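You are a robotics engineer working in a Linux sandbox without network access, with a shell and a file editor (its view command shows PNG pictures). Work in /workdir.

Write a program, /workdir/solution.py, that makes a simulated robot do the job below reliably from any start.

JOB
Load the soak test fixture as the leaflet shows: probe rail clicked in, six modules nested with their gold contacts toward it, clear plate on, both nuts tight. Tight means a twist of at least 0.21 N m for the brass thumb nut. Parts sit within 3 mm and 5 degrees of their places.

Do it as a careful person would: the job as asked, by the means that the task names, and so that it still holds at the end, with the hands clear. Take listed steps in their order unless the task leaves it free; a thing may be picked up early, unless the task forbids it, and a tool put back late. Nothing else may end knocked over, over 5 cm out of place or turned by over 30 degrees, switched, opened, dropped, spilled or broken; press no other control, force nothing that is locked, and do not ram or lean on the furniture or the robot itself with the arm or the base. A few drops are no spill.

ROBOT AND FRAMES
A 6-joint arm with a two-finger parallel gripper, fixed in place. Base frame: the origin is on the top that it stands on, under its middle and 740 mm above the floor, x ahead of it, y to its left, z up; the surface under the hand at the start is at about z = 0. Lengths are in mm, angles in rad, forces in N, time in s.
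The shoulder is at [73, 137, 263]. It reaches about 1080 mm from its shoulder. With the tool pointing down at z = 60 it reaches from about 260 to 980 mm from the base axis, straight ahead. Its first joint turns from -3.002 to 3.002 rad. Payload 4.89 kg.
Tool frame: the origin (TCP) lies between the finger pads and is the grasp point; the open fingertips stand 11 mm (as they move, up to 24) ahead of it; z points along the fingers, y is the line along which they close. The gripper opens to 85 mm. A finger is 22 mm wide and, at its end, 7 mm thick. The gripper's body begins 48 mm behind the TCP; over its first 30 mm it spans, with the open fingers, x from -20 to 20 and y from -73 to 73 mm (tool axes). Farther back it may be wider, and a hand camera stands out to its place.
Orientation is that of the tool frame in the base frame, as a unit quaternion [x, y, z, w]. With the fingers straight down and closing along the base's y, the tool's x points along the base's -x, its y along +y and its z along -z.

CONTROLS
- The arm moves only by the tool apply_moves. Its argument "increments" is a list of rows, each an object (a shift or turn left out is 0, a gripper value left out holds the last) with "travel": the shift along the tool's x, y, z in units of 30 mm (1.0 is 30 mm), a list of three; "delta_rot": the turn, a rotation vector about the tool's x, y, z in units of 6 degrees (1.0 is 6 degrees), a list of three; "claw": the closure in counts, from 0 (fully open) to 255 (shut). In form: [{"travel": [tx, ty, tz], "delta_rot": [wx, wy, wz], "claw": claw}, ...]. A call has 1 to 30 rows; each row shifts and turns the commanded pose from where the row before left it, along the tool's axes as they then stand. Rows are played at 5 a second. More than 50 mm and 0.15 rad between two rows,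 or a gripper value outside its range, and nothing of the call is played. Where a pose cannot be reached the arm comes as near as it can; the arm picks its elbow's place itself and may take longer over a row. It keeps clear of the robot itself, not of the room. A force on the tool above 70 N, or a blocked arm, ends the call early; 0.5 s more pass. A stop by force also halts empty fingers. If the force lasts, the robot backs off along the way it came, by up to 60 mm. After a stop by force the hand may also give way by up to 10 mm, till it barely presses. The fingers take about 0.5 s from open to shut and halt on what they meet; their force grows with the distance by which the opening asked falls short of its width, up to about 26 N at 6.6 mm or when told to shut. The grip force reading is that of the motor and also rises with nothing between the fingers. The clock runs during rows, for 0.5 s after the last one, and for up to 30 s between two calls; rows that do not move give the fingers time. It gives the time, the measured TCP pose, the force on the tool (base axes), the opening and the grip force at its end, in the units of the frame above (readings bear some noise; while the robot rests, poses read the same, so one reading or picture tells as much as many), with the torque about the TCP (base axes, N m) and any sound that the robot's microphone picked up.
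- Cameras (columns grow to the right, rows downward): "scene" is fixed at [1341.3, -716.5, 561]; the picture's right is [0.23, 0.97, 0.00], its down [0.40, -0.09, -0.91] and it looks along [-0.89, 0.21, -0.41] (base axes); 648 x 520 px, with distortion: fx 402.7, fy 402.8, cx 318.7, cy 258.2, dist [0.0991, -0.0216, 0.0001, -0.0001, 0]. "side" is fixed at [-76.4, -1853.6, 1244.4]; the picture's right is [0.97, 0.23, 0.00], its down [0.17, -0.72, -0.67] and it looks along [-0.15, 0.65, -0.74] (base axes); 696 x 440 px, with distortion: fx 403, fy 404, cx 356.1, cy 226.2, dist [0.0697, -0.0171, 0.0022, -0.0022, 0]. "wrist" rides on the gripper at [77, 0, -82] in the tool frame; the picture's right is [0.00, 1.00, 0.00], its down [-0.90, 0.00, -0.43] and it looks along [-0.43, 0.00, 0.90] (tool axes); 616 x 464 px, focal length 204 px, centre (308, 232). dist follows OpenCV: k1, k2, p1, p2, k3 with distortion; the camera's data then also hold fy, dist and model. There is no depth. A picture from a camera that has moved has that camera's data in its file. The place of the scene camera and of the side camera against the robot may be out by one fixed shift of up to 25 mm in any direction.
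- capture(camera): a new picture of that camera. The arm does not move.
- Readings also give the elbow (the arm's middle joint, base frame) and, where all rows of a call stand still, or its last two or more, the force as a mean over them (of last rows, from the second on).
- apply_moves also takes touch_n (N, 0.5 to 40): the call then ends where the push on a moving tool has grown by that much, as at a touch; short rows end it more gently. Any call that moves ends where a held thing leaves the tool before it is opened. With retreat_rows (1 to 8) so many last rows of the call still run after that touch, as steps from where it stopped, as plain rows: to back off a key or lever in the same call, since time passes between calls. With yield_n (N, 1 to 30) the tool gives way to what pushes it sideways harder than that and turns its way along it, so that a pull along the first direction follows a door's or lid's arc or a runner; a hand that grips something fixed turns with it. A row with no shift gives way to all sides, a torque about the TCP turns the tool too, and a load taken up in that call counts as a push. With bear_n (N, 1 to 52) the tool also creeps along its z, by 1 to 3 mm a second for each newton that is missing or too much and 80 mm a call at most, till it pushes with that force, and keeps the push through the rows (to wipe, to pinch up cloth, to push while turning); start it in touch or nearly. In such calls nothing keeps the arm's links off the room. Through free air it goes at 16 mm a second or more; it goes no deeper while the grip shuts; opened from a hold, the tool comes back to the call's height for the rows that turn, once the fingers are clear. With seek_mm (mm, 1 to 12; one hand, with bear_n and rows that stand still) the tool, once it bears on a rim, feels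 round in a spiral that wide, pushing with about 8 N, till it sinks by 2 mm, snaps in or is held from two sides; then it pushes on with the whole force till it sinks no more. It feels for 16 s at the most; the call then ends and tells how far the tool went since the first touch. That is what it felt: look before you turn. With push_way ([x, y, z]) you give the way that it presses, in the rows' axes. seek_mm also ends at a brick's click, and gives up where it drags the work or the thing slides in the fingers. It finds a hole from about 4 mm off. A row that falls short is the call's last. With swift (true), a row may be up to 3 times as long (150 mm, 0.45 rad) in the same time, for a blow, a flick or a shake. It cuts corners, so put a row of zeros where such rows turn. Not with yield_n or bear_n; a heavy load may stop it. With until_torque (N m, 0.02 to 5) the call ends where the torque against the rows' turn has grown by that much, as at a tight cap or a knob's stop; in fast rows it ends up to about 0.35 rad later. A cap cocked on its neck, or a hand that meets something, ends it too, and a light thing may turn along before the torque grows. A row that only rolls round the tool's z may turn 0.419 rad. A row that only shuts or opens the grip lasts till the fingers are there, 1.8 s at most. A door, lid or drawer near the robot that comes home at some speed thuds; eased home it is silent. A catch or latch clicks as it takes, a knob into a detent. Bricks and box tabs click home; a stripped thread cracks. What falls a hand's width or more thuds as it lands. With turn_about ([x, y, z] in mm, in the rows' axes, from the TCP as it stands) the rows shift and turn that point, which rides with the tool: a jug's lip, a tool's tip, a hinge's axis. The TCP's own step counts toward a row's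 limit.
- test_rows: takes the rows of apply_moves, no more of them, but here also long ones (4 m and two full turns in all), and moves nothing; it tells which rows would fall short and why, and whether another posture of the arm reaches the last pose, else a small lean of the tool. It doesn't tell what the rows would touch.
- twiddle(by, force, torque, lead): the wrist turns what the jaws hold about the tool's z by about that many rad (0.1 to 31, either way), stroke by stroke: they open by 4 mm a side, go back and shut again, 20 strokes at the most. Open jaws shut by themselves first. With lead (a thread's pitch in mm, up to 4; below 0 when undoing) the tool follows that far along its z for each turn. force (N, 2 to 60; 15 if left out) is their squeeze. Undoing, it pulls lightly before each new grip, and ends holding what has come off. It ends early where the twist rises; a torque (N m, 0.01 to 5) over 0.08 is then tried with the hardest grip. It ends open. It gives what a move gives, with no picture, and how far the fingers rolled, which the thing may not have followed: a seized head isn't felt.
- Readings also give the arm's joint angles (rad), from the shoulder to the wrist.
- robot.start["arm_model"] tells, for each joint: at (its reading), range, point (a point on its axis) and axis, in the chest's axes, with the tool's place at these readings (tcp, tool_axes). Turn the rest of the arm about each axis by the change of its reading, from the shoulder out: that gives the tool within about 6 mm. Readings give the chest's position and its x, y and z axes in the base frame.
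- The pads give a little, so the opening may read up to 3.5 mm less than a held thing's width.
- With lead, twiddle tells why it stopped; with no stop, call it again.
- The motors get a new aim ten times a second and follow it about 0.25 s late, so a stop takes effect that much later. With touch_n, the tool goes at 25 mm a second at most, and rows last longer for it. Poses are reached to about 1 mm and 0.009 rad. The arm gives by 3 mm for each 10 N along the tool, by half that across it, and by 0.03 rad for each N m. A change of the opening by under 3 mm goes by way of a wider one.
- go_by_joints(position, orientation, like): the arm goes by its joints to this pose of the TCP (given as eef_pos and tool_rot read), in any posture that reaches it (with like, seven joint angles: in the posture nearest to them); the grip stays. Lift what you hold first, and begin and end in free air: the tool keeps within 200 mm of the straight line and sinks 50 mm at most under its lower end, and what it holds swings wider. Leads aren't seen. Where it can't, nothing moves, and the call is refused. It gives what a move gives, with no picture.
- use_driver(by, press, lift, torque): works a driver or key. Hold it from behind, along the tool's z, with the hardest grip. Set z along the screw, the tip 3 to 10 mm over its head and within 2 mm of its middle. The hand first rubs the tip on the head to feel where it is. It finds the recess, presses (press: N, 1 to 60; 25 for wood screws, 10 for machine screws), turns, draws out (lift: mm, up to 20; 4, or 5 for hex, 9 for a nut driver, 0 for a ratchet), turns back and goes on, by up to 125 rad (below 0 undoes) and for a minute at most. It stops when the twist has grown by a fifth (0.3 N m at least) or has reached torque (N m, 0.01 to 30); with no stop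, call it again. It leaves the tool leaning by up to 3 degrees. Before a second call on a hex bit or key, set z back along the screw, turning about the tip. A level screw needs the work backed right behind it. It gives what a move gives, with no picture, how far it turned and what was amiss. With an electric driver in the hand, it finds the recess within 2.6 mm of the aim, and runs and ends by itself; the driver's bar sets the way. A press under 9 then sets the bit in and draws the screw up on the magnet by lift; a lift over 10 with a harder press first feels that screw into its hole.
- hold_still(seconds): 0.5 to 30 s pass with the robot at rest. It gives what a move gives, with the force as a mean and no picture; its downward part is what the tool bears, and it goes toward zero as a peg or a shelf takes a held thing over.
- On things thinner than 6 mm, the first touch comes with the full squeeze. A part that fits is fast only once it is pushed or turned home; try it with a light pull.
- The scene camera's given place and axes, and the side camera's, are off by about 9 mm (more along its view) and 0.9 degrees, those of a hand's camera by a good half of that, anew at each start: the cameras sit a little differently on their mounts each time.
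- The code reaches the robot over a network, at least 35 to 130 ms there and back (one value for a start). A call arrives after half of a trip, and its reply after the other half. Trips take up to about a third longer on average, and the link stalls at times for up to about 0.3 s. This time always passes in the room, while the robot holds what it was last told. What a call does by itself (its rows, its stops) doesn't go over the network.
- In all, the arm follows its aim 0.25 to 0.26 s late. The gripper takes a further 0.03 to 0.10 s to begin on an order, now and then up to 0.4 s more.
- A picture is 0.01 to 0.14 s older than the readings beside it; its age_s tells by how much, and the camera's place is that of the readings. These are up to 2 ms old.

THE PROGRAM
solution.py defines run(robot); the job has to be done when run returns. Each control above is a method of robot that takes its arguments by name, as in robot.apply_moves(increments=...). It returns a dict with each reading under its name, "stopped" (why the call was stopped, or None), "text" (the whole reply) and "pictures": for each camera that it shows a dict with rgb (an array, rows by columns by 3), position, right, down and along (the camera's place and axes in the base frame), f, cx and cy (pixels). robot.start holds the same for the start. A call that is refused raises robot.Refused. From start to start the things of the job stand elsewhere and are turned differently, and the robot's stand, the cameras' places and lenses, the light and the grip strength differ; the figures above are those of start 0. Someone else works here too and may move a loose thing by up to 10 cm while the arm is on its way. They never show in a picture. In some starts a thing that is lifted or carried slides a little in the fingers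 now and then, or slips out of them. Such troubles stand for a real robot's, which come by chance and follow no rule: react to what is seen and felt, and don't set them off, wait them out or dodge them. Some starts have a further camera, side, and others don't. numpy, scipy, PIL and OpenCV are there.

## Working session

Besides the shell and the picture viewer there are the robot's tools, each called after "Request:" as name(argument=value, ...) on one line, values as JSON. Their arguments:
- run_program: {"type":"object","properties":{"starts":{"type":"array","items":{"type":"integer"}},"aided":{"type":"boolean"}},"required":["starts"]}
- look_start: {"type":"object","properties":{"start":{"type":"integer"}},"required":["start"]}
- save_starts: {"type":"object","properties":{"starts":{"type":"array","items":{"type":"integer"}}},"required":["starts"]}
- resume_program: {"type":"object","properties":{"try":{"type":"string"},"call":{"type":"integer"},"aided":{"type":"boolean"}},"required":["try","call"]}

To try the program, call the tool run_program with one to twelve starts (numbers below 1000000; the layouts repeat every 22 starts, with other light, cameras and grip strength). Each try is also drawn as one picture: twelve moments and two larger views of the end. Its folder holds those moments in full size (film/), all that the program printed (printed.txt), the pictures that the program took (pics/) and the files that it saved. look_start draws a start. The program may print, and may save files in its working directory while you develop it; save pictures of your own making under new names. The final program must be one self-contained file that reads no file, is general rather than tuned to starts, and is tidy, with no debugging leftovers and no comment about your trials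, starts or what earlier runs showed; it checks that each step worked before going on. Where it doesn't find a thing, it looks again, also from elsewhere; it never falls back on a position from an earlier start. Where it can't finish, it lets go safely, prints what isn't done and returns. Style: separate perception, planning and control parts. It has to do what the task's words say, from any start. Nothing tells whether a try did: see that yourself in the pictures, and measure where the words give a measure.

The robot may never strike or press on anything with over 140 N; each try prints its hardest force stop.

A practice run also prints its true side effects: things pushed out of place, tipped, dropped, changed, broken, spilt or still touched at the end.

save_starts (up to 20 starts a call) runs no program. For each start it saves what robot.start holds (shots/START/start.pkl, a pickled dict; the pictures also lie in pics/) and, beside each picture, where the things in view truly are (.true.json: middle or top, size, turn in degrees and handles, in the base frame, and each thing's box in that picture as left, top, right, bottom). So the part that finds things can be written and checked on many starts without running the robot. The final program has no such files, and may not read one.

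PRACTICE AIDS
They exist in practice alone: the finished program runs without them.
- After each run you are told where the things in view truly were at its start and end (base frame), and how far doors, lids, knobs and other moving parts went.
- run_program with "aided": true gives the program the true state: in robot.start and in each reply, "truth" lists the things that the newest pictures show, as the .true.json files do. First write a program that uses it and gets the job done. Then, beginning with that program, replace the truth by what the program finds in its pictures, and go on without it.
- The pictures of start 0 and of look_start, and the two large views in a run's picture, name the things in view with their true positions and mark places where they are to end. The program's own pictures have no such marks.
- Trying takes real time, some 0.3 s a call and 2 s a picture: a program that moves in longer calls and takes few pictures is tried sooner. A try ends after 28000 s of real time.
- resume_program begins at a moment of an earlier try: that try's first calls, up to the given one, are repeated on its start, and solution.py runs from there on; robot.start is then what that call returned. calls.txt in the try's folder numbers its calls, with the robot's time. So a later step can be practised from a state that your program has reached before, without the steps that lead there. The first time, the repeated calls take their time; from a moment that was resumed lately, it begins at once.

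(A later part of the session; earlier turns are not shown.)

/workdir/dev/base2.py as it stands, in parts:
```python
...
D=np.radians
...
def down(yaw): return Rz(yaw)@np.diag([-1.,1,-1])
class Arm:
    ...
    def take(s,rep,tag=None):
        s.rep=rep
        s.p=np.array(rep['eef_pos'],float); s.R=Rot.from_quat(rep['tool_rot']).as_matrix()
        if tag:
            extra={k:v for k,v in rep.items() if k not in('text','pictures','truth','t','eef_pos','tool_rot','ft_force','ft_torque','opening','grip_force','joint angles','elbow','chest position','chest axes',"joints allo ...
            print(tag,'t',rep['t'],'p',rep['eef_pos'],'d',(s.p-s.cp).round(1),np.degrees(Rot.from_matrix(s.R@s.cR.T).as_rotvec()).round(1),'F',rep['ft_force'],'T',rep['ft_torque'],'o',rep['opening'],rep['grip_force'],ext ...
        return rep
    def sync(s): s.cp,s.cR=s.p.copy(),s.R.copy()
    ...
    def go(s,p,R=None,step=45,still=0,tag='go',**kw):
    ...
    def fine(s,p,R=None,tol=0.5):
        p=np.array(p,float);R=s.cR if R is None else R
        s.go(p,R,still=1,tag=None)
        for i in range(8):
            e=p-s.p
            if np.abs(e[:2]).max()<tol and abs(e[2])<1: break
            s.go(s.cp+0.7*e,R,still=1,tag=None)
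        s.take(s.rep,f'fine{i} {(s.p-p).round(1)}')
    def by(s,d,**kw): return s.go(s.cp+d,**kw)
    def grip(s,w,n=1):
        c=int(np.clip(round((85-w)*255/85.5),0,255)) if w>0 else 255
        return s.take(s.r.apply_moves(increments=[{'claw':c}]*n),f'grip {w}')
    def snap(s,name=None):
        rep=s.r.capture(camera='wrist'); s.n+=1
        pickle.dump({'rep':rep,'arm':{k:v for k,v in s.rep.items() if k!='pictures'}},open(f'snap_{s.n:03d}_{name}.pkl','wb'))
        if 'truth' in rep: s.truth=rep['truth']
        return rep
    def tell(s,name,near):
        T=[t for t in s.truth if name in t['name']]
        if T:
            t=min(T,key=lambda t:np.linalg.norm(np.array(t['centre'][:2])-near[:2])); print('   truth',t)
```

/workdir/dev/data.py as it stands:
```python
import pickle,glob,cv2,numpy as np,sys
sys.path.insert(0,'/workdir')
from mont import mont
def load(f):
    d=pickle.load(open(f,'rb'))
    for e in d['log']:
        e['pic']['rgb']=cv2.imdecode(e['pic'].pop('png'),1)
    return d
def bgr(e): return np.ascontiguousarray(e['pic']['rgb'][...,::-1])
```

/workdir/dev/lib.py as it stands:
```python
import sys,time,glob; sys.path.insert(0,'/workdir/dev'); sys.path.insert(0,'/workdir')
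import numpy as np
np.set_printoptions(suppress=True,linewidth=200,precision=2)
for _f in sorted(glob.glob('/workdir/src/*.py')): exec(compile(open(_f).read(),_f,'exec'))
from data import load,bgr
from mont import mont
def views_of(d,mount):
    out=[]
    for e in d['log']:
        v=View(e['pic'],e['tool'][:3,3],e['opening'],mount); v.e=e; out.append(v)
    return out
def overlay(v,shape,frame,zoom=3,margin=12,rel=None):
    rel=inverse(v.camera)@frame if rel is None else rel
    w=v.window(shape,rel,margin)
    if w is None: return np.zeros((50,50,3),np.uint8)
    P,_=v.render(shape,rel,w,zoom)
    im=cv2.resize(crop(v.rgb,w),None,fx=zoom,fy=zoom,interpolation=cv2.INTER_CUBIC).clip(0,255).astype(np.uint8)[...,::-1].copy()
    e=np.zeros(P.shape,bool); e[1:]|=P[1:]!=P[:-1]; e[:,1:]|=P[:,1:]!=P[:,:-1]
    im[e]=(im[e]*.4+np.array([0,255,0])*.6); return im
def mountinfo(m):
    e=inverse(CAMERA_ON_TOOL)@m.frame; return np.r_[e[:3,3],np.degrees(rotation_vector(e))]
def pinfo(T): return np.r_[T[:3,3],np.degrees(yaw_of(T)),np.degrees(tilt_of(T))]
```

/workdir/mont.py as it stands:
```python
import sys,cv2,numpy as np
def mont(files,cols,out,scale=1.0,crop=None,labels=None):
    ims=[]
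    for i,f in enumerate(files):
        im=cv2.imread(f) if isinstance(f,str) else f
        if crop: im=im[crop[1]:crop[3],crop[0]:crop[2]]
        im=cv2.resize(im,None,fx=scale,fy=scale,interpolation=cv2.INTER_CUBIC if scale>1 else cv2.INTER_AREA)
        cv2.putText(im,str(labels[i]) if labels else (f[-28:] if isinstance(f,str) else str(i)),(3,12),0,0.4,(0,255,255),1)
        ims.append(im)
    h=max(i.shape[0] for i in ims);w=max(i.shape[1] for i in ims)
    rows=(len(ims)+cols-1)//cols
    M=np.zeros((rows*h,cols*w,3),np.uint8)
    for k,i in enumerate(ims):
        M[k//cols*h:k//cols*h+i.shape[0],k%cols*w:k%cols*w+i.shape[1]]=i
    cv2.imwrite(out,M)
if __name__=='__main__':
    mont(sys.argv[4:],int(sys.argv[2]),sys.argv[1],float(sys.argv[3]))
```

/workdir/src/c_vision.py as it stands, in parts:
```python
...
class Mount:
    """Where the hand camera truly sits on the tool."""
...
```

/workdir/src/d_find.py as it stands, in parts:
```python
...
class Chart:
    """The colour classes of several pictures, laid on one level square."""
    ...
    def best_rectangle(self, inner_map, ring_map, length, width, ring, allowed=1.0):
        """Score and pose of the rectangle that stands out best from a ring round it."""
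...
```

Request:
resume_program(try="017_start4", call=175, aided=true)

```text
start 4: the program ran to its end; ended at 296 s after 67 calls; force stops 0; side effects: soak nut is still touched; picture: runs/018_start4/film.png
truly, at the start (base frame, mm): silver sensor module middle [778.0, -217.0, 14.0], turned 38.0 degrees; silver sensor module middle [677.0, -394.0, 18.0], turned 111.0 degrees; silver sensor module middle [543.0, -122.0, 14.0], turned 137.0 degrees; silver sensor module middle [847.0, -190.0, 14.0], turned -109.0 degrees; silver sensor module middle [823.0, -393.0, 18.0], turned 50.0 degrees; silver sensor module middle [619.0, -159.0, 14.0], turned 179.0 degrees; clear hold-down plate middle [154.0, -495.0, 19.0], turned -79.0 degrees; white probe rail middle [455.0, -408.0, 13.0], turned -20.0 degrees; brass thumb nut middle [432.0, -163.0, 7.0], turned -27.0 degrees; brass thumb nut middle [778.0, -123.0, 7.0], turned -71.0 degrees
truly, at the end (base frame, mm): silver sensor module middle [420.0, -318.0, 30.0], turned 180.0 degrees; silver sensor module middle [480.0, -317.0, 30.0], turned -180.0 degrees; silver sensor module middle [541.0, -317.0, 30.0], turned -180.0 degrees; silver sensor module middle [420.0, -233.0, 30.0], turned 0.0 degrees; silver sensor module middle [480.0, -233.0, 30.0], turned 0.0 degrees; silver sensor module middle [540.0, -232.0, 30.0], turned 0.0 degrees; clear hold-down plate middle [479.0, -275.0, 63.0], turned 0.0 degrees; white probe rail middle [480.0, -275.0, 28.0], turned 0.0 degrees; brass thumb nut middle [364.0, -275.0, 72.0], turned -26.0 degrees; brass thumb nut middle [778.0, -123.0, 7.0], turned -71.0 degrees; leaflet middle [480.0, -579.0, 133.0], turned -180.0 degrees; pink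 antistatic tray middle [751.0, -356.0, 5.0], turned 172.0 degrees
29, -0.7]}
go t 275.2 p [479.5, -275.2, 154.4] d [-0.5 -0.2 -0.6] [-0.1 -0.  -0. ] F [-0.5, 0.8, 0.2] T [-0.02, 0.02, 0.0] o 40.8 0.1 {}
   truth {'name': 'clear hold-down plate', 'centre': [479.0, -275.0, 63.0], 'size': [260.0, 112.0, 38.0], 'yaw': 0.0, 'tilt': 0, 'foot_top_z': [44.0, 82.0]}
go t 278.3 p [432.7, -163.3, 146.9] d [ 0.7 -0.3  0.9] [ 0.1  0.1 -0. ] F [0.2, -0.7, -0.3] T [-0.01, 0.05, 0.01] o 40.8 0.1 {}
grip 50 t 279.2 p [432.7, -163.3, 147.1] d [ 0.7 -0.3  1.1] [ 0.2  0.2 -0. ] F [0.1, 0.3, -0.9] T [0.02, -0.01, 0.0] o 50.7 0.1 {'mean force': [0.03, -0.01, -0.06]}
go t 280.4 p [431.6, -161.8, 46.4] d [-0.4  1.2  0.4] [0.2 0.3 0.2] F [0.0, -0.4, -0.3] T [0.0, -0.03, 0.02] o 50.4 0.1 {}
fine1 [-0.2  0.4  0.1] t 282.3 p [431.8, -162.6, 26.1] d [-1.   1.1  0.2] [0.2 0.1 0.2] F [-1.2, 0.2, 0.6] T [0.0, 0.02, -0.01] o 50.8 0.2 {}
grip 0 t 283.8 p [432.9, -162.6, 26.3] d [0.1 1.1 0.4] [ 0.2  0.1 -0. ] F [0.3, 0.2, 0.7] T [-0.03, -0.03, 0.03] o 28.1 21.7 {'mean force': [0.48, -0.04, 0.09]}
go t 286.2 p [432.5, -164.0, 146.7] d [ 0.5 -1.   0.7] [ 0.2  0.1 -0. ] F [-0.5, 0.8, -0.4] T [-0.03, 0.01, -0.01] o 28.1 21.6 {'mean force': [0.07, -0.19, -0.2]}
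go t 287.3 p [363.5, -274.4, 124.3] d [-0.5  0.6  0.3] [ 0.2  0.1 -0. ] F [-0.5, 0.2, -1.1] T [-0.03, 0.01, 0.02] o 28.1 21.8 {}
fine3 [-0.1  0.3  0. ] t 291.1 p [363.9, -274.7, 100.0] d [0.5 0.3 0.8] [ 0.2  0.1 -0. ] F [0.8, 0.1, -0.3] T [-0.03, 0.0, -0.03] o 28.1 22.4 {}
   truth {'name': 'brass thumb nut', 'centre': [364.0, -275.0, 81.0], 'size': [28.0, 28.0, 14.0], 'yaw': -26.0, 'tilt': 2, 'foot_top_z': [73.0, 89.0]}
ins t 294.1 p [364.1, -274.6, 91.6] d [0.1 0.4 7.6] [ 0.2  0.1 -0. ] F [0.7, 0.2, 1.1] T [0.01, -0.04, 0.02] o 28.1 21.9 {'stopped': "stopped in row 12: the force on the tool changed by as much as was asked; the commanded pose now lies on the row's line, as far along as the tool got", 'stopped in row 12': "the force on the tool changed by as much as was asked; the commanded pose now lies on the row's line, as far along as the tool got"}
go t 295.2 p [364.1, -274.6, 91.6] d [0. 0. 0.] [-0.1 -0.1 -0. ] F [4.2, -0.5, 0.4] T [0.03, -0.03, -0.01] o 28.1 21.9 {'mean force': [2.97, 0.42, -0.2]}
   truth {'name': 'brass thumb nut', 'centre': [364.0, -275.0, 72.0], 'size': [28.0, 28.0, 14.0], 'yaw': -26.0, 'tilt': 0, 'foot_top_z': [65.0, 79.0]}
go t 296.2 p [364.1, -274.6, 91.6] d [0. 0. 0.] [-0.1 -0.1 -0. ] F [4.3, 0.1, 0.1] T [0.05, -0.01, 0.01] o 28.1 21.3 {'mean force': [3.84, 0.39, -0.01]}
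```

```bash
cd /workdir; cat runs/018_start4/printed.txt | sed -e "s/the force on the tool changed by as much as was asked; the commanded pose now lies on the row's line, as far along as the tool got/TOUCH/g" -e "s/'size': \[[^]]*\], //" | cut -c1-600; tail -n 2 runs/018_start4/calls.txt
```

```text
OFF (0, 0)
fine5 [0.4 0.  0. ] t 226.2 p [480.4, -275.0, 107.0] d [1.1 1.6 0.7] [0.  0.2 0.2] F [-1.1, -0.2, -4.0] T [0.03, 0.0, -0.01] o 15.7 21.5 {}
   truth {'name': 'clear hold-down plate', 'centre': [479.0, -275.0, 81.0], 'yaw': 0.0, 'tilt': 0, 'foot_top_z': [61.0, 100.0]}
ins t 229.9 p [480.4, -274.2, 88.9] d [0.4 0.8 7.9] [0.  0.2 0.2] F [-0.6, -0.5, -2.8] T [0.0, -0.02, -0.04] o 15.7 21.6 {'stopped': "stopped in row 15: TOUCH", 'stopped in row 15': "TOUCH"}
go t 231.1 p [480.5, -274.2, 88.9] d [0.1 0.  0. ] [0. 0. 0.] F [0.2, 0.7, -3.5] T [0.01, -0.02, 0.02] o 15.7 21.8 {'mean force': [0.21, 0.08, -2.88]}
   truth {'name': 'clear hold-down plate', 'centre': [480.0, -274.0, 63.0], 'yaw': 0.0, 'tilt': 0, 'foot_top_z': [44.0, 82.0]}
OFF (1.5, 0)
fine2 [ 0.3  0.4 -0.1] t 235.5 p [481.8, -274.6, 106.9] d [ 0.3 -0.1 -0.2] [ 0.1  0.  -0.1] F [0.4, 0.5, -3.4] T [-0.02, -0.02, 0.0] o 15.7 21.6 {}
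   truth {'name': 'clear hold-down plate', 'centre': [481.0, -275.0, 81.0], 'yaw': 0.0, 'tilt': 0, 'foot_top_z': [61.0, 101.0]}
ins t 239.4 p [481.5, -274.3, 89.1] d [0.  0.7 8.1] [ 0.1  0.  -0.1] F [-0.2, -0.2, -2.3] T [0.02, 0.01, -0.01] o 15.7 21.6 {'stopped': "stopped in row 16: TOUCH", 'stopped in row 16': "TOUCH"}
go t 240.5 p [481.6, -274.4, 89.0] d [ 0.1 -0.1 -0.1] [0. 0. 0.] F [0.9, 0.7, -4.6] T [0.04, 0.01, -0.01] o 15.7 20.9 {'mean force': [-0.01, 0.24, -2.9]}
   truth {'name': 'clear hold-down plate', 'centre': [481.0, -274.0, 63.0], 'yaw': 0.0, 'tilt': 0, 'foot_top_z': [44.0, 82.0]}
OFF (0, 1.5)
fine0 [-0.2  0.2  0.1] t 243.1 p [479.8, -273.3, 107.1] d [-0.2  0.2  0.1] [ 0.1  0.  -0.1] F [0.8, -0.2, -3.0] T [0.03, 0.0, 0.0] o 15.7 22.1 {}
   truth {'name': 'clear hold-down plate', 'centre': [479.0, -273.0, 81.0], 'yaw': 0.0, 'tilt': 0, 'foot_top_z': [62.0, 100.0]}
ins t 246.9 p [480.0, -273.8, 89.2] d [ 0.  -0.3  8.2] [-0.1 -0.1  0. ] F [-0.5, -0.6, -1.8] T [0.0, -0.06, -0.03] o 15.7 21.4 {'stopped': "stopped in row 16: TOUCH", 'stopped in row 16': "TOUCH"}
go t 248.1 p [479.9, -273.8, 89.2] d [-0.1  0.   0. ] [0. 0. 0.] F [2.1, 0.2, -2.9] T [0.03, 0.0, 0.02] o 15.7 21.7 {'mean force': [2.77, 0.06, -3.43]}
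   truth {'name': 'clear hold-down plate', 'centre': [479.0, -274.0, 63.0], 'yaw': 0.0, 'tilt': 0, 'foot_top_z': [44.0, 82.0]}
OFF (2.5, 0)
fine0 [-0.4  0.3 -0.1] t 250.7 p [482.1, -274.7, 106.9] d [-0.4  0.3 -0.1] [-0.1  0.   0. ] F [0.3, -0.4, -3.2] T [0.02, -0.02, 0.0] o 15.7 22.4 {}
   truth {'name': 'clear hold-down plate', 'centre': [481.0, -275.0, 81.0], 'yaw': 0.0, 'tilt': 0, 'foot_top_z': [62.0, 100.0]}
ins t 254.2 p [481.8, -274.4, 89.9] d [-0.7  0.6  8.9] [-0.1  0.5  0. ] F [-0.6, 0.3, -2.9] T [-0.02, 0.04, -0.03] o 15.7 21.5 {'stopped': "stopped in row 14: TOUCH", 'stopped in row 14': "TOUCH"}
go t 255.3 p [481.8, -274.2, 89.8] d [ 0.   0.2 -0.1] [ 0.1 -0.2 -0. ] F [-4.4, 0.7, -3.1] T [-0.03, 0.14, 0.03] o 15.7 21.9 {'mean force': [-2.74, -0.28, -3.06]}
   truth {'name': 'clear hold-down plate', 'centre': [481.0, -274.0, 64.0], 'yaw': 0.0, 'tilt': 0, 'foot_top_z': [44.0, 83.0]}
OFF (0, -2.5)
fine0 [0.2 0.1 0.1] t 257.9 p [480.2, -277.4, 107.1] d [0.2 0.1 0.1] [ 0.  -0.1  0. ] F [-0.4, 0.2, -2.9] T [0.02, 0.02, -0.03] o 15.7 21.7 {}
   truth {'name': 'clear hold-down plate', 'centre': [480.0, -277.0, 81.0], 'yaw': 0.0, 'tilt': 0, 'foot_top_z': [62.0, 100.0]}
ins t 259.2 p [480.1, -277.4, 106.9] d [ 0.1  0.1 25.9] [ 0.2 -0.2  0. ] F [0.6, 0.5, -2.2] T [0.02, -0.07, -0.04] o 15.7 22.0 {'stopped': "stopped in row 4: TOUCH", 'stopped in row 4': "TOUCH"}
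go t 260.4 p [480.2, -277.4, 106.9] d [0.1 0.  0. ] [-0.1  0.  -0. ] F [0.0, 0.5, -3.3] T [0.01, -0.04, -0.02] o 15.7 21.8 {'mean force': [0.2, 0.22, -2.84]}
   truth {'name': 'clear hold-down plate', 'centre': [480.0, -277.0, 81.0], 'yaw': 0.0, 'tilt': 0, 'foot_top_z': [61.0, 100.0]}
seek t 265.7 p [480.6, -274.3, 88.7] d [  0.5   3.1 -18.2] [-0.3 -0.2 -0. ] F [0.1, -1.4, -2.1] T [0.0, 0.15, -0.01] o 15.7 22.1 {'stopped': 'stopped in row 4: it sank and bears again, or is held from two sides; the commanded pose is now the measured one', 'mean force': [-0.37, 0.15, 3.58], 'the tool went since the first touch': [0.0, 3.5, -18.2], 'stopped in row 4': 'it sank and bears again, or is held from two sides; the commanded pose is now the measured one'}
t: 265.7
eef_pos: [480.6, -274.3, 88.7]
tool_rot: [0.0, 1.0, -0.001, 0.004]
ft_force: [0.1, -1.4, -2.1]
mean force: [-0.37, 0.15, 3.58]
ft_torque: [0.0, 0.15, -0.01]
opening: 15.7
grip_force: 22.1
joint angles: [-0.85, 0.394, 0.0, 2.155, 2.555, 1.567, -0.85]
elbow: [173.8, -117.0, 653.6]
joints allow a turn about the tool's z of: [3.84, -2.094]
the tool went since the first touch: [0.0, 3.5, -18.2]
chest position: [-0.1, -0.0, 262.9]
chest axes: [[1.0, 0.0, 0.0], [0.0, 1.0, 0.0], [0.0, 0.0, 1.0]]
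stopped in row 4: it sank and bears again, or is held from two sides; the commanded pose is now the measured one
   truth {'name': 'clear hold-down plate', 'centre': [480.0, -274.0, 63.0], 'yaw': 0.0, 'tilt': 0, 'foot_top_z': [44.0, 82.0]}
OFF (0.0, 0.0)
fine0 [-0.3 -0.3 -0.1] t 268.2 p [479.7, -275.3, 106.9] d [-0.3 -0.3 -0.1] [-0.2  0.   0.1] F [1.1, -0.4, -2.7] T [-0.01, -0.04, -0.02] o 15.7 21.7 {}
   truth {'name': 'clear hold-down plate', 'centre': [479.0, -275.0, 81.0], 'yaw': 0.0, 'tilt': 0, 'foot_top_z': [61.0, 101.0]}
ins t 272.1 p [479.8, -274.4, 88.7] d [-0.2  0.6  7.7] [-0.2 -0.2  0.1] F [0.6, -0.3, -2.9] T [-0.02, -0.13, -0.03] o 15.7 22.6 {'stopped': "stopped in row 16: TOUCH", 'stopped in row 16': "TOUCH"}
go t 273.3 p [479.8, -274.4, 88.8] d [0.  0.  0.1] [-0.   0.1 -0. ] F [-0.4, 0.0, -2.6] T [-0.01, -0.07, -0.02] o 15.7 22.4 {'mean force': [0.25, 0.03, -2.67]}
   truth {'name': 'clear hold-down plate', 'centre': [479.0, -275.0, 63.0], 'yaw': 0.0, 'tilt': 0, 'foot_top_z': [44.0, 82.0]}
grip 40 t 274.3 p [479.8, -274.4, 88.8] d [0.  0.  0.1] [-0.   0.1 -0. ] F [0.0, 0.2, -0.1] T [-0.01, 0.02, -0.04] o 40.8 0.1 {'mean force': [0.09, 0.29, -0.7]}
go t 275.2 p [479.5, -275.2, 154.4] d [-0.5 -0.2 -0.6] [-0.1 -0.  -0. ] F [-0.5, 0.8, 0.2] T [-0.02, 0.02, 0.0] o 40.8 0.1 {}
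   truth {'name': 'clear hold-down plate', 'centre': [479.0, -275.0, 63.0], 'yaw': 0.0, 'tilt': 0, 'foot_top_z': [44.0, 82.0]}
go t 278.3 p [432.7, -163.3, 146.9] d [ 0.7 -0.3  0.9] [ 0.1  0.1 -0. ] F [0.2, -0.7, -0.3] T [-0.01, 0.05, 0.01] o 40.8 0.1 {}
grip 50 t 279.2 p [432.7, -163.3, 147.1] d [ 0.7 -0.3  1.1] [ 0.2  0.2 -0. ] F [0.1, 0.3, -0.9] T [0.02, -0.01, 0.0] o 50.7 0.1 {'mean force': [0.03, -0.01, -0.06]}
go t 280.4 p [431.6, -161.8, 46.4] d [-0.4  1.2  0.4] [0.2 0.3 0.2] F [0.0, -0.4, -0.3] T [0.0, -0.03, 0.02] o 50.4 0.1 {}
fine1 [-0.2  0.4  0.1] t 282.3 p [431.8, -162.6, 26.1] d [-1.   1.1  0.2] [0.2 0.1 0.2] F [-1.2, 0.2, 0.6] T [0.0, 0.02, -0.01] o 50.8 0.2 {}
grip 0 t 283.8 p [432.9, -162.6, 26.3] d [0.1 1.1 0.4] [ 0.2  0.1 -0. ] F [0.3, 0.2, 0.7] T [-0.03, -0.03, 0.03] o 28.1 21.7 {'mean force': [0.48, -0.04, 0.09]}
go t 286.2 p [432.5, -164.0, 146.7] d [ 0.5 -1.   0.7] [ 0.2  0.1 -0. ] F [-0.5, 0.8, -0.4] T [-0.03, 0.01, -0.01] o 28.1 21.6 {'mean force': [0.07, -0.19, -0.2]}
go t 287.3 p [363.5, -274.4, 124.3] d [-0.5  0.6  0.3] [ 0.2  0.1 -0. ] F [-0.5, 0.2, -1.1] T [-0.03, 0.01, 0.02] o 28.1 21.8 {}
fine3 [-0.1  0.3  0. ] t 291.1 p [363.9, -274.7, 100.0] d [0.5 0.3 0.8] [ 0.2  0.1 -0. ] F [0.8, 0.1, -0.3] T [-0.03, 0.0, -0.03] o 28.1 22.4 {}
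   truth {'name': 'brass thumb nut', 'centre': [364.0, -275.0, 81.0], 'yaw': -26.0, 'tilt': 2, 'foot_top_z': [73.0, 89.0]}
ins t 294.1 p [364.1, -274.6, 91.6] d [0.1 0.4 7.6] [ 0.2  0.1 -0. ] F [0.7, 0.2, 1.1] T [0.01, -0.04, 0.02] o 28.1 21.9 {'stopped': "stopped in row 12: TOUCH", 'stopped in row 12': "TOUCH"}
go t 295.2 p [364.1, -274.6, 91.6] d [0. 0. 0.] [-0.1 -0.1 -0. ] F [4.2, -0.5, 0.4] T [0.03, -0.03, -0.01] o 28.1 21.9 {'mean force': [2.97, 0.42, -0.2]}
   truth {'name': 'brass thumb nut', 'centre': [364.0, -275.0, 72.0], 'yaw': -26.0, 'tilt': 0, 'foot_top_z': [65.0, 79.0]}
go t 296.2 p [364.1, -274.6, 91.6] d [0. 0. 0.] [-0.1 -0.1 -0. ] F [4.3, 0.1, 0.1] T [0.05, -0.01, 0.01] o 28.1 21.3 {'mean force': [3.84, 0.39, -0.01]}
241 295.3 s capture
242 296.2 s apply_moves
```

```bash
cd /workdir; cat > dev/mech3.py <<'EOF'
def run(robot):
    a=Arm(robot)
    F=np.array([480,-275,0.]); t=F+[-116,0,68+26]
    for i in range(5):
        rep=a.take(robot.twiddle(by=12,lead=1.25,torque=0.3),'tw'); a.sync(); a.snap('tw'); a.tell('nut',t)
    print(rep['text'])
EOF
cat dev/base2.py dev/mech3.py > solution.py
```

```text
(no output)
```

Request:
resume_program(try="018_start4", call=242, aided=true)

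```text
start 4: the program ran to its end; ended at 303 s after 10 calls; force stops 0; side effects: none; picture: runs/019_start4/film.png
truly, at the start (base frame, mm): silver sensor module middle [778.0, -217.0, 14.0], turned 38.0 degrees; silver sensor module middle [677.0, -394.0, 18.0], turned 111.0 degrees; silver sensor module middle [543.0, -122.0, 14.0], turned 137.0 degrees; silver sensor module middle [847.0, -190.0, 14.0], turned -109.0 degrees; silver sensor module middle [823.0, -393.0, 18.0], turned 50.0 degrees; silver sensor module middle [619.0, -159.0, 14.0], turned 179.0 degrees; clear hold-down plate middle [154.0, -495.0, 19.0], turned -79.0 degrees; white probe rail middle [455.0, -408.0, 13.0], turned -20.0 degrees; brass thumb nut middle [432.0, -163.0, 7.0], turned -27.0 degrees; brass thumb nut middle [778.0, -123.0, 7.0], turned -71.0 degrees
truly, at the end (base frame, mm): silver sensor module middle [420.0, -318.0, 30.0], turned 180.0 degrees; silver sensor module middle [480.0, -317.0, 30.0], turned -180.0 degrees; silver sensor module middle [541.0, -317.0, 30.0], turned -180.0 degrees; silver sensor module middle [420.0, -233.0, 30.0], turned 0.0 degrees; silver sensor module middle [480.0, -233.0, 30.0], turned 0.0 degrees; silver sensor module middle [540.0, -232.0, 30.0], turned 0.0 degrees; clear hold-down plate middle [480.0, -281.0, 78.0], turned 0.0 degrees; white probe rail middle [480.0, -275.0, 28.0], turned 0.0 degrees; brass thumb nut middle [432.0, -163.0, 7.0], turned -27.0 degrees; brass thumb nut middle [778.0, -123.0, 7.0], turned -71.0 degrees; leaflet middle [480.0, -579.0, 133.0], turned -180.0 degrees; pink antistatic tray middle [751.0, -356.0, 5.0], turned 172.0 degrees
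tw t 294.2 p [364.2, -276.8, 104.0] d [0. 0. 0.] [0. 0. 0.] F [-0.4, -0.1, -0.3] T [0.03, 0.02, -0.02] o 0.0 16.6 {'stopped': 'the jaws are shut, and hold nothing', 'mean force': [0.14, -0.03, 0.07], 'fingers rolled': 0.0, 'strokes': 0}
   truth {'name': 'brass thumb nut', 'centre': [432.0, -163.0, 7.0], 'size': [28.0, 28.0, 14.0], 'yaw': -27.0, 'tilt': 0, 'foot_top_z': [0.0, 14.0]}
tw t 296.4 p [364.2, -276.8, 104.0] d [0. 0. 0.] [-0.  -0.   0.2] F [0.1, -0.3, -0.4] T [-0.01, 0.02, 0.02] o 0.0 16.2 {'stopped': 'the jaws are shut, and hold nothing', 'mean force': [0.09, -0.18, 0.19], 'fingers rolled': 0.0, 'strokes': 0}
   truth {'name': 'brass thumb nut', 'centre': [432.0, -163.0, 7.0], 'size': [28.0, 28.0, 14.0], 'yaw': -27.0, 'tilt': 0, 'foot_top_z': [0.0, 14.0]}
tw t 298.5 p [364.2, -276.8, 104.0] d [0. 0. 0.] [0. 0. 0.] F [-0.3, -0.3, -0.1] T [-0.03, -0.01, -0.02] o 0.0 16.3 {'stopped': 'the jaws are shut, and hold nothing', 'mean force': [-0.14, 0.23, 0.17], 'fingers rolled': 0.0, 'strokes': 0}
   truth {'name': 'brass thumb nut', 'centre': [432.0, -163.0, 7.0], 'size': [28.0, 28.0, 14.0], 'yaw': -27.0, 'tilt': 0, 'foot_top_z': [0.0, 14.0]}
tw t 300.6 p [364.2, -276.8, 104.0] d [0. 0. 0.] [ 0.   0.  -0.2] F [0.6, -0.3, 0.4] T [0.02, 0.02, 0.0] o 0.0 16.6 {'stopped': 'the jaws are shut, and hold nothing', 'mean force': [-0.03, 0.0, 0.05], 'fingers rolled': 0.0, 'strokes': 0}
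   truth {'name': 'brass thumb nut', 'centre': [432.0, -163.0, 7.0], 'size': [28.0, 28.0, 14.0], 'yaw': -27.0, 'tilt': 0, 'foot_top_z': [0.0, 14.0]}
tw t 302.8 p [364.2, -276.8, 104.0] d [0. 0. 0.] [-0.  -0.   0.2] F [0.2, -0.2, -0.5] T [-0.02, 0.0, 0.0] o 0.0 15.8 {'stopped': 'the jaws are shut, and hold nothing', 'mean force': [0.07, -0.04, 0.02], 'fingers rolled': 0.0, 'strokes': 0}
   truth {'name': 'brass thumb nut', 'centre': [432.0, -163.0, 7.0], 'size': [28.0, 28.0, 14.0], 'yaw': -27.0, 'tilt': 0, 'foot_top_z': [0.0, 14.0]}
t: 302.8
eef_pos: [364.2, -276.8, 104.0]
tool_rot: [0.708, 0.706, 0.004, -0.003]
ft_force: [0.2, -0.2, -0.5]
mean force: [0.07, -0.04, 0.02]
ft_torque: [-0.02, 0.0, 0.0]
opening: 0.0
grip_force: 15.8
joint angles: [-1.073, 0.197, 0.0, 2.389, 2.58, 1.564, 0.501]
elbow: [106.4, -72.3, 680.4]
chest position: [-0.1, -0.0, 262.9]
chest axes: [[1.0, 0.0, 0.0], [0.0, 1.0, 0.0], [0.0, 0.0, 1.0]]
fingers rolled: 0.0
strokes: 0
stopped: the jaws are shut, and hold nothing
```

```bash
cd /workdir; cat runs/019_start4/printed.txt | sed -e "s/'size': \[[^]]*\], //" | cut -c1-700 | head -8; tail -n 2 runs/019_start4/calls.txt
```

```text
tw t 294.2 p [364.2, -276.8, 104.0] d [0. 0. 0.] [0. 0. 0.] F [-0.4, -0.1, -0.3] T [0.03, 0.02, -0.02] o 0.0 16.6 {'stopped': 'the jaws are shut, and hold nothing', 'mean force': [0.14, -0.03, 0.07], 'fingers rolled': 0.0, 'strokes': 0}
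   truth {'name': 'brass thumb nut', 'centre': [432.0, -163.0, 7.0], 'yaw': -27.0, 'tilt': 0, 'foot_top_z': [0.0, 14.0]}
tw t 296.4 p [364.2, -276.8, 104.0] d [0. 0. 0.] [-0.  -0.   0.2] F [0.1, -0.3, -0.4] T [-0.01, 0.02, 0.02] o 0.0 16.2 {'stopped': 'the jaws are shut, and hold nothing', 'mean force': [0.09, -0.18, 0.19], 'fingers rolled': 0.0, 'strokes': 0}
   truth {'name': 'brass thumb nut', 'centre': [432.0, -163.0, 7.0], 'yaw': -27.0, 'tilt': 0, 'foot_top_z': [0.0, 14.0]}
tw t 298.5 p [364.2, -276.8, 104.0] d [0. 0. 0.] [0. 0. 0.] F [-0.3, -0.3, -0.1] T [-0.03, -0.01, -0.02] o 0.0 16.3 {'stopped': 'the jaws are shut, and hold nothing', 'mean force': [-0.14, 0.23, 0.17], 'fingers rolled': 0.0, 'strokes': 0}
   truth {'name': 'brass thumb nut', 'centre': [432.0, -163.0, 7.0], 'yaw': -27.0, 'tilt': 0, 'foot_top_z': [0.0, 14.0]}
tw t 300.6 p [364.2, -276.8, 104.0] d [0. 0. 0.] [ 0.   0.  -0.2] F [0.6, -0.3, 0.4] T [0.02, 0.02, 0.0] o 0.0 16.6 {'stopped': 'the jaws are shut, and hold nothing', 'mean force': [-0.03, 0.0, 0.05], 'fingers rolled': 0.0, 'strokes': 0}
   truth {'name': 'brass thumb nut', 'centre': [432.0, -163.0, 7.0], 'yaw': -27.0, 'tilt': 0, 'foot_top_z': [0.0, 14.0]}
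251 302.8 s twiddle
252 302.8 s capture
```

```bash
cd /workdir; cat > dev/mech2.py <<'EOF'
def run(robot):
    a=Arm(robot)
    F=np.array([480,-275,0.]); t=F+[0,0,44+41]
    a.snap('held'); a.tell('plate',t)
    a.go(t+[0,0,25],down(0),step=5,tag=None); a.fine(t+[0,0,25]); a.snap('held'); a.tell('plate',t)
    a.go(t+[0,0,-4],step=1.5,touch_n=8,tag='ins'); a.by([0,0,0],still=2); a.snap('in'); a.tell('plate',t)
    if a.p[2]>t[2]+8:
        a.by([0,0,0],still=3,bear_n=12,seek_mm=4,tag='seek'); a.snap('in'); a.tell('plate',t)
    a.grip(40); a.go(t+[0,0,70]); a.snap('done'); a.tell('plate',t)
    for g,x,off,kw in (((432,-163,26.),-116,0,dict(torque=0.3)),((778,-123,26.),116,2,dict())):
        g=np.array(g); a.go(g+[0,0,120],down(D(-90))); a.grip(50); a.go(g+[0,0,20],tag=None); a.fine(g); a.snap('pre'); a.grip(0); a.snap('held')
        a.go(g+[0,0,120],step=20,still=2,tag=None)
        t=F+[x+off,0,68+26]; a.go(t+[0,0,30],tag=None); a.fine(t+[0,0,6]); a.snap('held'); a.tell('nut',t)
        a.go(t+[0,0,-10],step=1,touch_n=5,tag='ins'); a.by([0,0,0],still=2); a.snap('in'); a.tell('nut',t)
        if a.p[2]>93: a.by([0,0,0],still=3,bear_n=6,seek_mm=4,tag='seek'); a.snap('in'); a.tell('nut',t)
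        for i in range(5):
            rep=a.take(robot.twiddle(by=12,lead=1.25,**kw),'tw'); a.sync(); a.snap('tw'); a.tell('nut',t)
        print(rep['text'])
        a.by([0,0,60]); a.snap('done')
EOF
cat dev/base2.py dev/mech2.py > solution.py
```

```text
(no output)
```

Request:
resume_program(try="017_start4", call=175, aided=true)

```text
start 4: the program ran to its end; ended at 715 s after 73 calls; force stops 0; side effects: none; picture: runs/020_start4/film.png
truly, at the start (base frame, mm): silver sensor module middle [778.0, -217.0, 14.0], turned 38.0 degrees; silver sensor module middle [677.0, -394.0, 18.0], turned 111.0 degrees; silver sensor module middle [543.0, -122.0, 14.0], turned 137.0 degrees; silver sensor module middle [847.0, -190.0, 14.0], turned -109.0 degrees; silver sensor module middle [823.0, -393.0, 18.0], turned 50.0 degrees; silver sensor module middle [619.0, -159.0, 14.0], turned 179.0 degrees; clear hold-down plate middle [154.0, -495.0, 19.0], turned -79.0 degrees; white probe rail middle [455.0, -408.0, 13.0], turned -20.0 degrees; brass thumb nut middle [432.0, -163.0, 7.0], turned -27.0 degrees; brass thumb nut middle [778.0, -123.0, 7.0], turned -71.0 degrees
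truly, at the end (base frame, mm): silver sensor module middle [420.0, -318.0, 30.0], turned 180.0 degrees; silver sensor module middle [480.0, -317.0, 30.0], turned -180.0 degrees; silver sensor module middle [541.0, -317.0, 30.0], turned -180.0 degrees; silver sensor module middle [420.0, -233.0, 30.0], turned 0.0 degrees; silver sensor module middle [480.0, -233.0, 30.0], turned 0.0 degrees; silver sensor module middle [540.0, -232.0, 30.0], turned 0.0 degrees; clear hold-down plate middle [481.0, -276.0, 63.0], turned 0.0 degrees; white probe rail middle [480.0, -275.0, 28.0], turned 0.0 degrees; brass thumb nut middle [364.0, -275.0, 65.0], turned -46.0 degrees; brass thumb nut middle [596.0, -275.0, 65.0], turned 165.0 degrees; pink antistatic tray middle [751.0, -356.0, 5.0], turned 172.0 degrees; leaflet middle [480.0, -579.0, 133.0], turned -180.0 degrees
 {'mean force': [-4.83, -1.07, -2.37]}
   truth {'name': 'brass thumb nut', 'centre': [597.0, -275.0, 73.0], 'size': [28.0, 28.0, 14.0], 'yaw': -73.0, 'tilt': 0, 'foot_top_z': [66.0, 80.0]}
tw t 502.8 p [596.2, -274.8, 90.8] d [0.  0.5 0. ] [-0.6  0.1 32.6] F [0.0, 0.0, -0.3] T [0.03, 0.0, 0.01] o 41.4 0.0 {'mean force': [-0.06, -0.14, 0.11], 'fingers rolled': 12.008, 'strokes': 6}
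   truth {'name': 'brass thumb nut', 'centre': [596.0, -275.0, 70.0], 'size': [28.0, 28.0, 14.0], 'yaw': -42.0, 'tilt': 0, 'foot_top_z': [63.0, 77.0]}
tw t 551.3 p [596.4, -274.5, 88.0] d [ 0.2  0.3 -2.8] [-0.2  0.6 32.3] F [0.3, 0.9, 0.1] T [0.0, 0.0, 0.04] o 41.4 0.1 {'mean force': [-0.18, 0.07, 0.14], 'fingers rolled': 12.008, 'strokes': 6}
   truth {'name': 'brass thumb nut', 'centre': [596.0, -275.0, 68.0], 'size': [28.0, 28.0, 14.0], 'yaw': -10.0, 'tilt': 0, 'foot_top_z': [61.0, 75.0]}
tw t 591.0 p [596.1, -274.6, 86.6] d [-0.3 -0.1 -1.4] [  -0.6   -2.7 -147.4] F [0.6, -0.4, 0.2] T [0.04, 0.01, 0.02] o 41.4 0.1 {'mean force': [0.22, -0.16, -0.29], 'fingers rolled': 12.008, 'strokes': 5}
   truth {'name': 'brass thumb nut', 'centre': [596.0, -275.0, 65.0], 'size': [28.0, 28.0, 14.0], 'yaw': 23.0, 'tilt': 0, 'foot_top_z': [58.0, 72.0]}
tw t 660.5 p [596.3, -274.7, 85.5] d [ 0.2 -0.1 -1.1] [1.000e-01 2.700e+00 1.714e+02] F [0.0, 0.3, -0.8] T [0.02, -0.01, 0.0] o 41.4 0.0 {'mean force': [0.08, 0.02, -0.01], 'fingers rolled': 10.629, 'strokes': 9}
   truth {'name': 'brass thumb nut', 'centre': [596.0, -275.0, 65.0], 'size': [28.0, 28.0, 14.0], 'yaw': 166.0, 'tilt': 0, 'foot_top_z': [58.0, 72.0]}
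tw t 714.1 p [596.1, -274.6, 85.5] d [-0.2  0.1  0. ] [   0.7   -2.1 -146.9] F [-0.4, -0.7, 0.6] T [-0.01, 0.02, 0.0] o 41.4 0.0 {'mean force': [0.16, 0.02, 0.37], 'fingers rolled': 12.008, 'strokes': 7}
   truth {'name': 'brass thumb nut', 'centre': [596.0, -275.0, 65.0], 'size': [28.0, 28.0, 14.0], 'yaw': 165.0, 'tilt': 0, 'foot_top_z': [58.0, 72.0]}
t: 714.1
eef_pos: [596.1, -274.6, 85.5]
tool_rot: [0.961, 0.275, 0.0, 0.008]
ft_force: [-0.4, -0.7, 0.6]
mean force: [0.16, 0.02, 0.37]
ft_torque: [-0.01, 0.02, 0.0]
opening: 41.4
grip_force: 0.0
joint angles: [-0.693, 0.565, 0.0, 1.861, 2.438, 1.581, 1.892]
elbow: [237.4, -141.1, 620.7]
chest position: [-0.1, -0.0, 262.9]
chest axes: [[1.0, 0.0, 0.0], [0.0, 1.0, 0.0], [0.0, 0.0, 1.0]]
fingers rolled: 12.008
strokes: 7
go t 715.1 p [595.5, -273.5, 146.0] d [-0.6  1.1  0.5] [0. 0. 0.] F [0.2, -0.3, 0.2] T [0.01, 0.01, -0.02] o 41.4 0.0 {}
```

```bash
cd /workdir; cat > dev/pp.sh <<'EOF'
sed -e "s/the force on the tool changed by as much as was asked; the commanded pose now lies on the row's line, as far along as the tool got/TOUCH/g" -e "s/'size': \[[^]]*\], //" -e "s/'name': //" $1
EOF
sh dev/pp.sh runs/020_start4/printed.txt | grep -E "^tw|truth|^ins|^seek|^fine" | cut -c1-420 
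```

```text
   truth {'clear hold-down plate', 'centre': [479.0, -276.0, 88.0], 'yaw': 0.0, 'tilt': 0, 'foot_top_z': [68.0, 107.0]}
fine4 [-0.4  0.1  0.5] t 225.4 p [479.6, -274.9, 110.5] d [0.7 1.4 0.8] [0.  0.3 0.2] F [-0.1, 0.1, -2.7] T [0.01, 0.01, -0.02] o 15.7 21.8 {}
   truth {'clear hold-down plate', 'centre': [479.0, -275.0, 85.0], 'yaw': 0.0, 'tilt': 0, 'foot_top_z': [65.0, 104.0]}
ins t 229.6 p [481.8, -273.9, 88.9] d [1.8 1.1 7.9] [0.  0.3 0.1] F [0.1, -0.3, -1.1] T [-0.1, 0.17, -0.01] o 15.7 22.3 {'stopped': "stopped in row 18: TOUCH", 'stopped in row 18': "TOUCH"}
   truth {'clear hold-down plate', 'centre': [481.0, -274.0, 63.0], 'yaw': 0.0, 'tilt': 0, 'foot_top_z': [44.0, 82.0]}
   truth {'clear hold-down plate', 'centre': [481.0, -274.0, 63.0], 'yaw': 0.0, 'tilt': 0, 'foot_top_z': [44.0, 82.0]}
fine4 [-0.4 -0.1 -0.5] t 242.6 p [431.6, -163.1, 25.5] d [-0.7  0.7 -0.5] [-0.2  0.1 -0. ] F [0.2, 0.0, -0.2] T [0.03, -0.01, 0.01] o 50.8 0.1 {}
fine1 [-0.1  0.1  0.2] t 249.5 p [363.9, -274.9, 100.2] d [-1.7  0.5  0.4] [-0.2  0.1 -0. ] F [0.3, 0.0, 0.4] T [0.03, 0.03, 0.01] o 27.9 21.8 {}
   truth {'brass thumb nut', 'centre': [364.0, -275.0, 82.0], 'yaw': -26.0, 'tilt': 1, 'foot_top_z': [75.0, 90.0]}
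ins t 252.5 p [364.3, -274.1, 90.5] d [0.3 0.9 6.5] [-0.2  0.2 -0. ] F [-1.2, -0.2, 0.0] T [0.01, 0.03, 0.01] o 27.4 21.5 {'stopped': "stopped in row 12: TOUCH", 'stopped in row 12': "TOUCH"}
   truth {'brass thumb nut', 'centre': [364.0, -275.0, 72.0], 'yaw': -24.0, 'tilt': 0, 'foot_top_z': [65.0, 79.0]}
tw t 301.3 p [364.3, -274.9, 87.5] d [ 0.  -0.8 -3. ] [-0.5  0.1 32.4] F [0.0, 0.2, 0.2] T [0.0, -0.03, 0.01] o 42.5 0.1 {'mean force': [-0.09, -0.03, 0.0], 'fingers rolled': 12.008, 'strokes': 6}
   truth {'brass thumb nut', 'centre': [364.0, -275.0, 70.0], 'yaw': 17.0, 'tilt': 0, 'foot_top_z': [63.0, 77.0]}
tw t 340.1 p [364.1, -274.5, 84.3] d [-0.2  0.4 -3.2] [  -0.2   -1.5 -148. ] F [0.8, -0.6, 0.3] T [0.02, 0.0, -0.03] o 41.3 0.0 {'mean force': [0.15, 0.11, 0.14], 'fingers rolled': 12.008, 'strokes': 5}
   truth {'brass thumb nut', 'centre': [364.0, -275.0, 68.0], 'yaw': 50.0, 'tilt': 0, 'foot_top_z': [61.0, 75.0]}
tw t 388.4 p [363.5, -274.9, 82.9] d [-0.6 -0.4 -1.4] [ 0.2  0.4 32.2] F [0.3, -0.9, 0.1] T [0.01, -0.05, 0.0] o 41.3 0.1 {'mean force': [-0.03, -0.2, -0.74], 'fingers rolled': 12.008, 'strokes': 5}
   truth {'brass thumb nut', 'centre': [364.0, -275.0, 65.0], 'yaw': 82.0, 'tilt': 0, 'foot_top_z': [58.0, 72.0]}
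tw t 410.5 p [363.9, -274.3, 81.7] d [ 0.4  0.6 -1.2] [  0.8   0.5 112.1] F [-0.2, 1.4, -0.8] T [-0.03, 0.03, -0.01] o 41.3 0.0 {'stopped': 'the twist at the wrist rose to the torque asked for', 'mean force': [-0.03, 0.0, -0.12], 'fingers rolled': 2.094, 'strokes': 3}
   truth {'brass thumb nut', 'centre': [364.0, -275.0, 65.0], 'yaw': -44.0, 'tilt': 0, 'foot_top_z': [58.0, 72.0]}
tw t 434.2 p [363.4, -274.6, 81.7] d [-0.5 -0.3  0. ] [  -0.4   -0.9 -122.3] F [-0.3, -1.0, -0.5] T [0.0, 0.01, 0.02] o 41.5 0.1 {'stopped': 'the twist at the wrist rose to the torque asked for', 'mean force': [0.01, -0.16, 0.02], 'fingers rolled': 2.059, 'strokes': 4}
   truth {'brass thumb nut', 'centre': [364.0, -275.0, 65.0], 'yaw': -46.0, 'tilt': 0, 'foot_top_z': [58.0, 72.0]}
fine1 [ 0.   0.1 -0.2] t 443.8 p [778.0, -122.9, 25.8] d [ 0.   0.1 -1.2] [-0.2 -0.  -0. ] F [-0.4, -0.4, -0.1] T [0.0, -0.01, -0.02] o 50.4 0.0 {}
fine1 [ 0.1  0.1 -0.4] t 450.6 p [598.1, -274.9, 99.6] d [ 0.3  0.2 -1.2] [-0.2 -0.  -0. ] F [0.1, 0.3, -0.7] T [0.03, -0.01, -0.02] o 27.0 21.8 {}
   truth {'brass thumb nut', 'centre': [598.0, -274.0, 81.0], 'yaw': -72.0, 'tilt': 1, 'foot_top_z': [74.0, 88.0]}
ins t 453.4 p [596.2, -275.3, 90.8] d [-1.8 -0.3  6.8] [-0.2  0.3 -0. ] F [-4.0, -1.0, -2.9] T [-0.02, 0.01, 0.01] o 27.0 22.1 {'stopped': "stopped in row 11: TOUCH", 'stopped in row 11': "TOUCH"}
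   truth {'brass thumb nut', 'centre': [597.0, -275.0, 73.0], 'yaw': -73.0, 'tilt': 0, 'foot_top_z': [66.0, 80.0]}
tw t 502.8 p [596.2, -274.8, 90.8] d [0.  0.5 0. ] [-0.6  0.1 32.6] F [0.0, 0.0, -0.3] T [0.03, 0.0, 0.01] o 41.4 0.0 {'mean force': [-0.06, -0.14, 0.11], 'fingers rolled': 12.008, 'strokes': 6}
   truth {'brass thumb nut', 'centre': [596.0, -275.0, 70.0], 'yaw': -42.0, 'tilt': 0, 'foot_top_z': [63.0, 77.0]}
tw t 551.3 p [596.4, -274.5, 88.0] d [ 0.2  0.3 -2.8] [-0.2  0.6 32.3] F [0.3, 0.9, 0.1] T [0.0, 0.0, 0.04] o 41.4 0.1 {'mean force': [-0.18, 0.07, 0.14], 'fingers rolled': 12.008, 'strokes': 6}
   truth {'brass thumb nut', 'centre': [596.0, -275.0, 68.0], 'yaw': -10.0, 'tilt': 0, 'foot_top_z': [61.0, 75.0]}
tw t 591.0 p [596.1, -274.6, 86.6] d [-0.3 -0.1 -1.4] [  -0.6   -2.7 -147.4] F [0.6, -0.4, 0.2] T [0.04, 0.01, 0.02] o 41.4 0.1 {'mean force': [0.22, -0.16, -0.29], 'fingers rolled': 12.008, 'strokes': 5}
   truth {'brass thumb nut', 'centre': [596.0, -275.0, 65.0], 'yaw': 23.0, 'tilt': 0, 'foot_top_z': [58.0, 72.0]}
tw t 660.5 p [596.3, -274.7, 85.5] d [ 0.2 -0.1 -1.1] [1.000e-01 2.700e+00 1.714e+02] F [0.0, 0.3, -0.8] T [0.02, -0.01, 0.0] o 41.4 0.0 {'mean force': [0.08, 0.02, -0.01], 'fingers rolled': 10.629, 'strokes': 9}
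   truth {'brass thumb nut', 'centre': [596.0, -275.0, 65.0], 'yaw': 166.0, 'tilt': 0, 'foot_top_z': [58.0, 72.0]}
tw t 714.1 p [596.1, -274.6, 85.5] d [-0.2  0.1  0. ] [   0.7   -2.1 -146.9] F [-0.4, -0.7, 0.6] T [-0.01, 0.02, 0.0] o 41.4 0.0 {'mean force': [0.16, 0.02, 0.37], 'fingers rolled': 12.008, 'strokes': 7}
   truth {'brass thumb nut', 'centre': [596.0, -275.0, 65.0], 'yaw': 165.0, 'tilt': 0, 'foot_top_z': [58.0, 72.0]}
```

```bash
cd /workdir; cat > dev/t3.py <<'EOF'
from lib import *
ims=[]
for st in (22,32):
    d=load(f'/workdir/runs/015_start{st}/data.pkl'); m=Mount(); H=[v for v in views_of(d,m) if v.e['tag']=='high']
    c=Chart(H,(400,0),800,6,DECK_Z,ROBOT_BASE)
    s,fr=c.best_rectangle(c.maps["dark"], 1 - c.maps["bench"], 280, 156, 24); print(st,s,pinfo(fr))
    ims.append(cv2.resize((np.dstack([c.maps['bench']*.6+c.maps['white'],c.maps['white']+c.maps['gold']+.4*c.maps['dark'],c.maps['tray']*.5+c.maps['gold']+c.maps['red']+c.maps['white']]).clip(0,1)*255*c.seen[...,None]).astype(np.uint8)[::-1].copy(),(464,464)))
    ims+= [bgr(v.e) for v in H[:2]]
mont(ims,3,'/workdir/tmp/a.png')
EOF
python dev/t3.py
```

```text
22 0.2541347146034241 [134.   394.     0.    42.97   0.  ]
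32 0.6054357290267944 [1130.   -218.      0.     85.94    0.  ]
```

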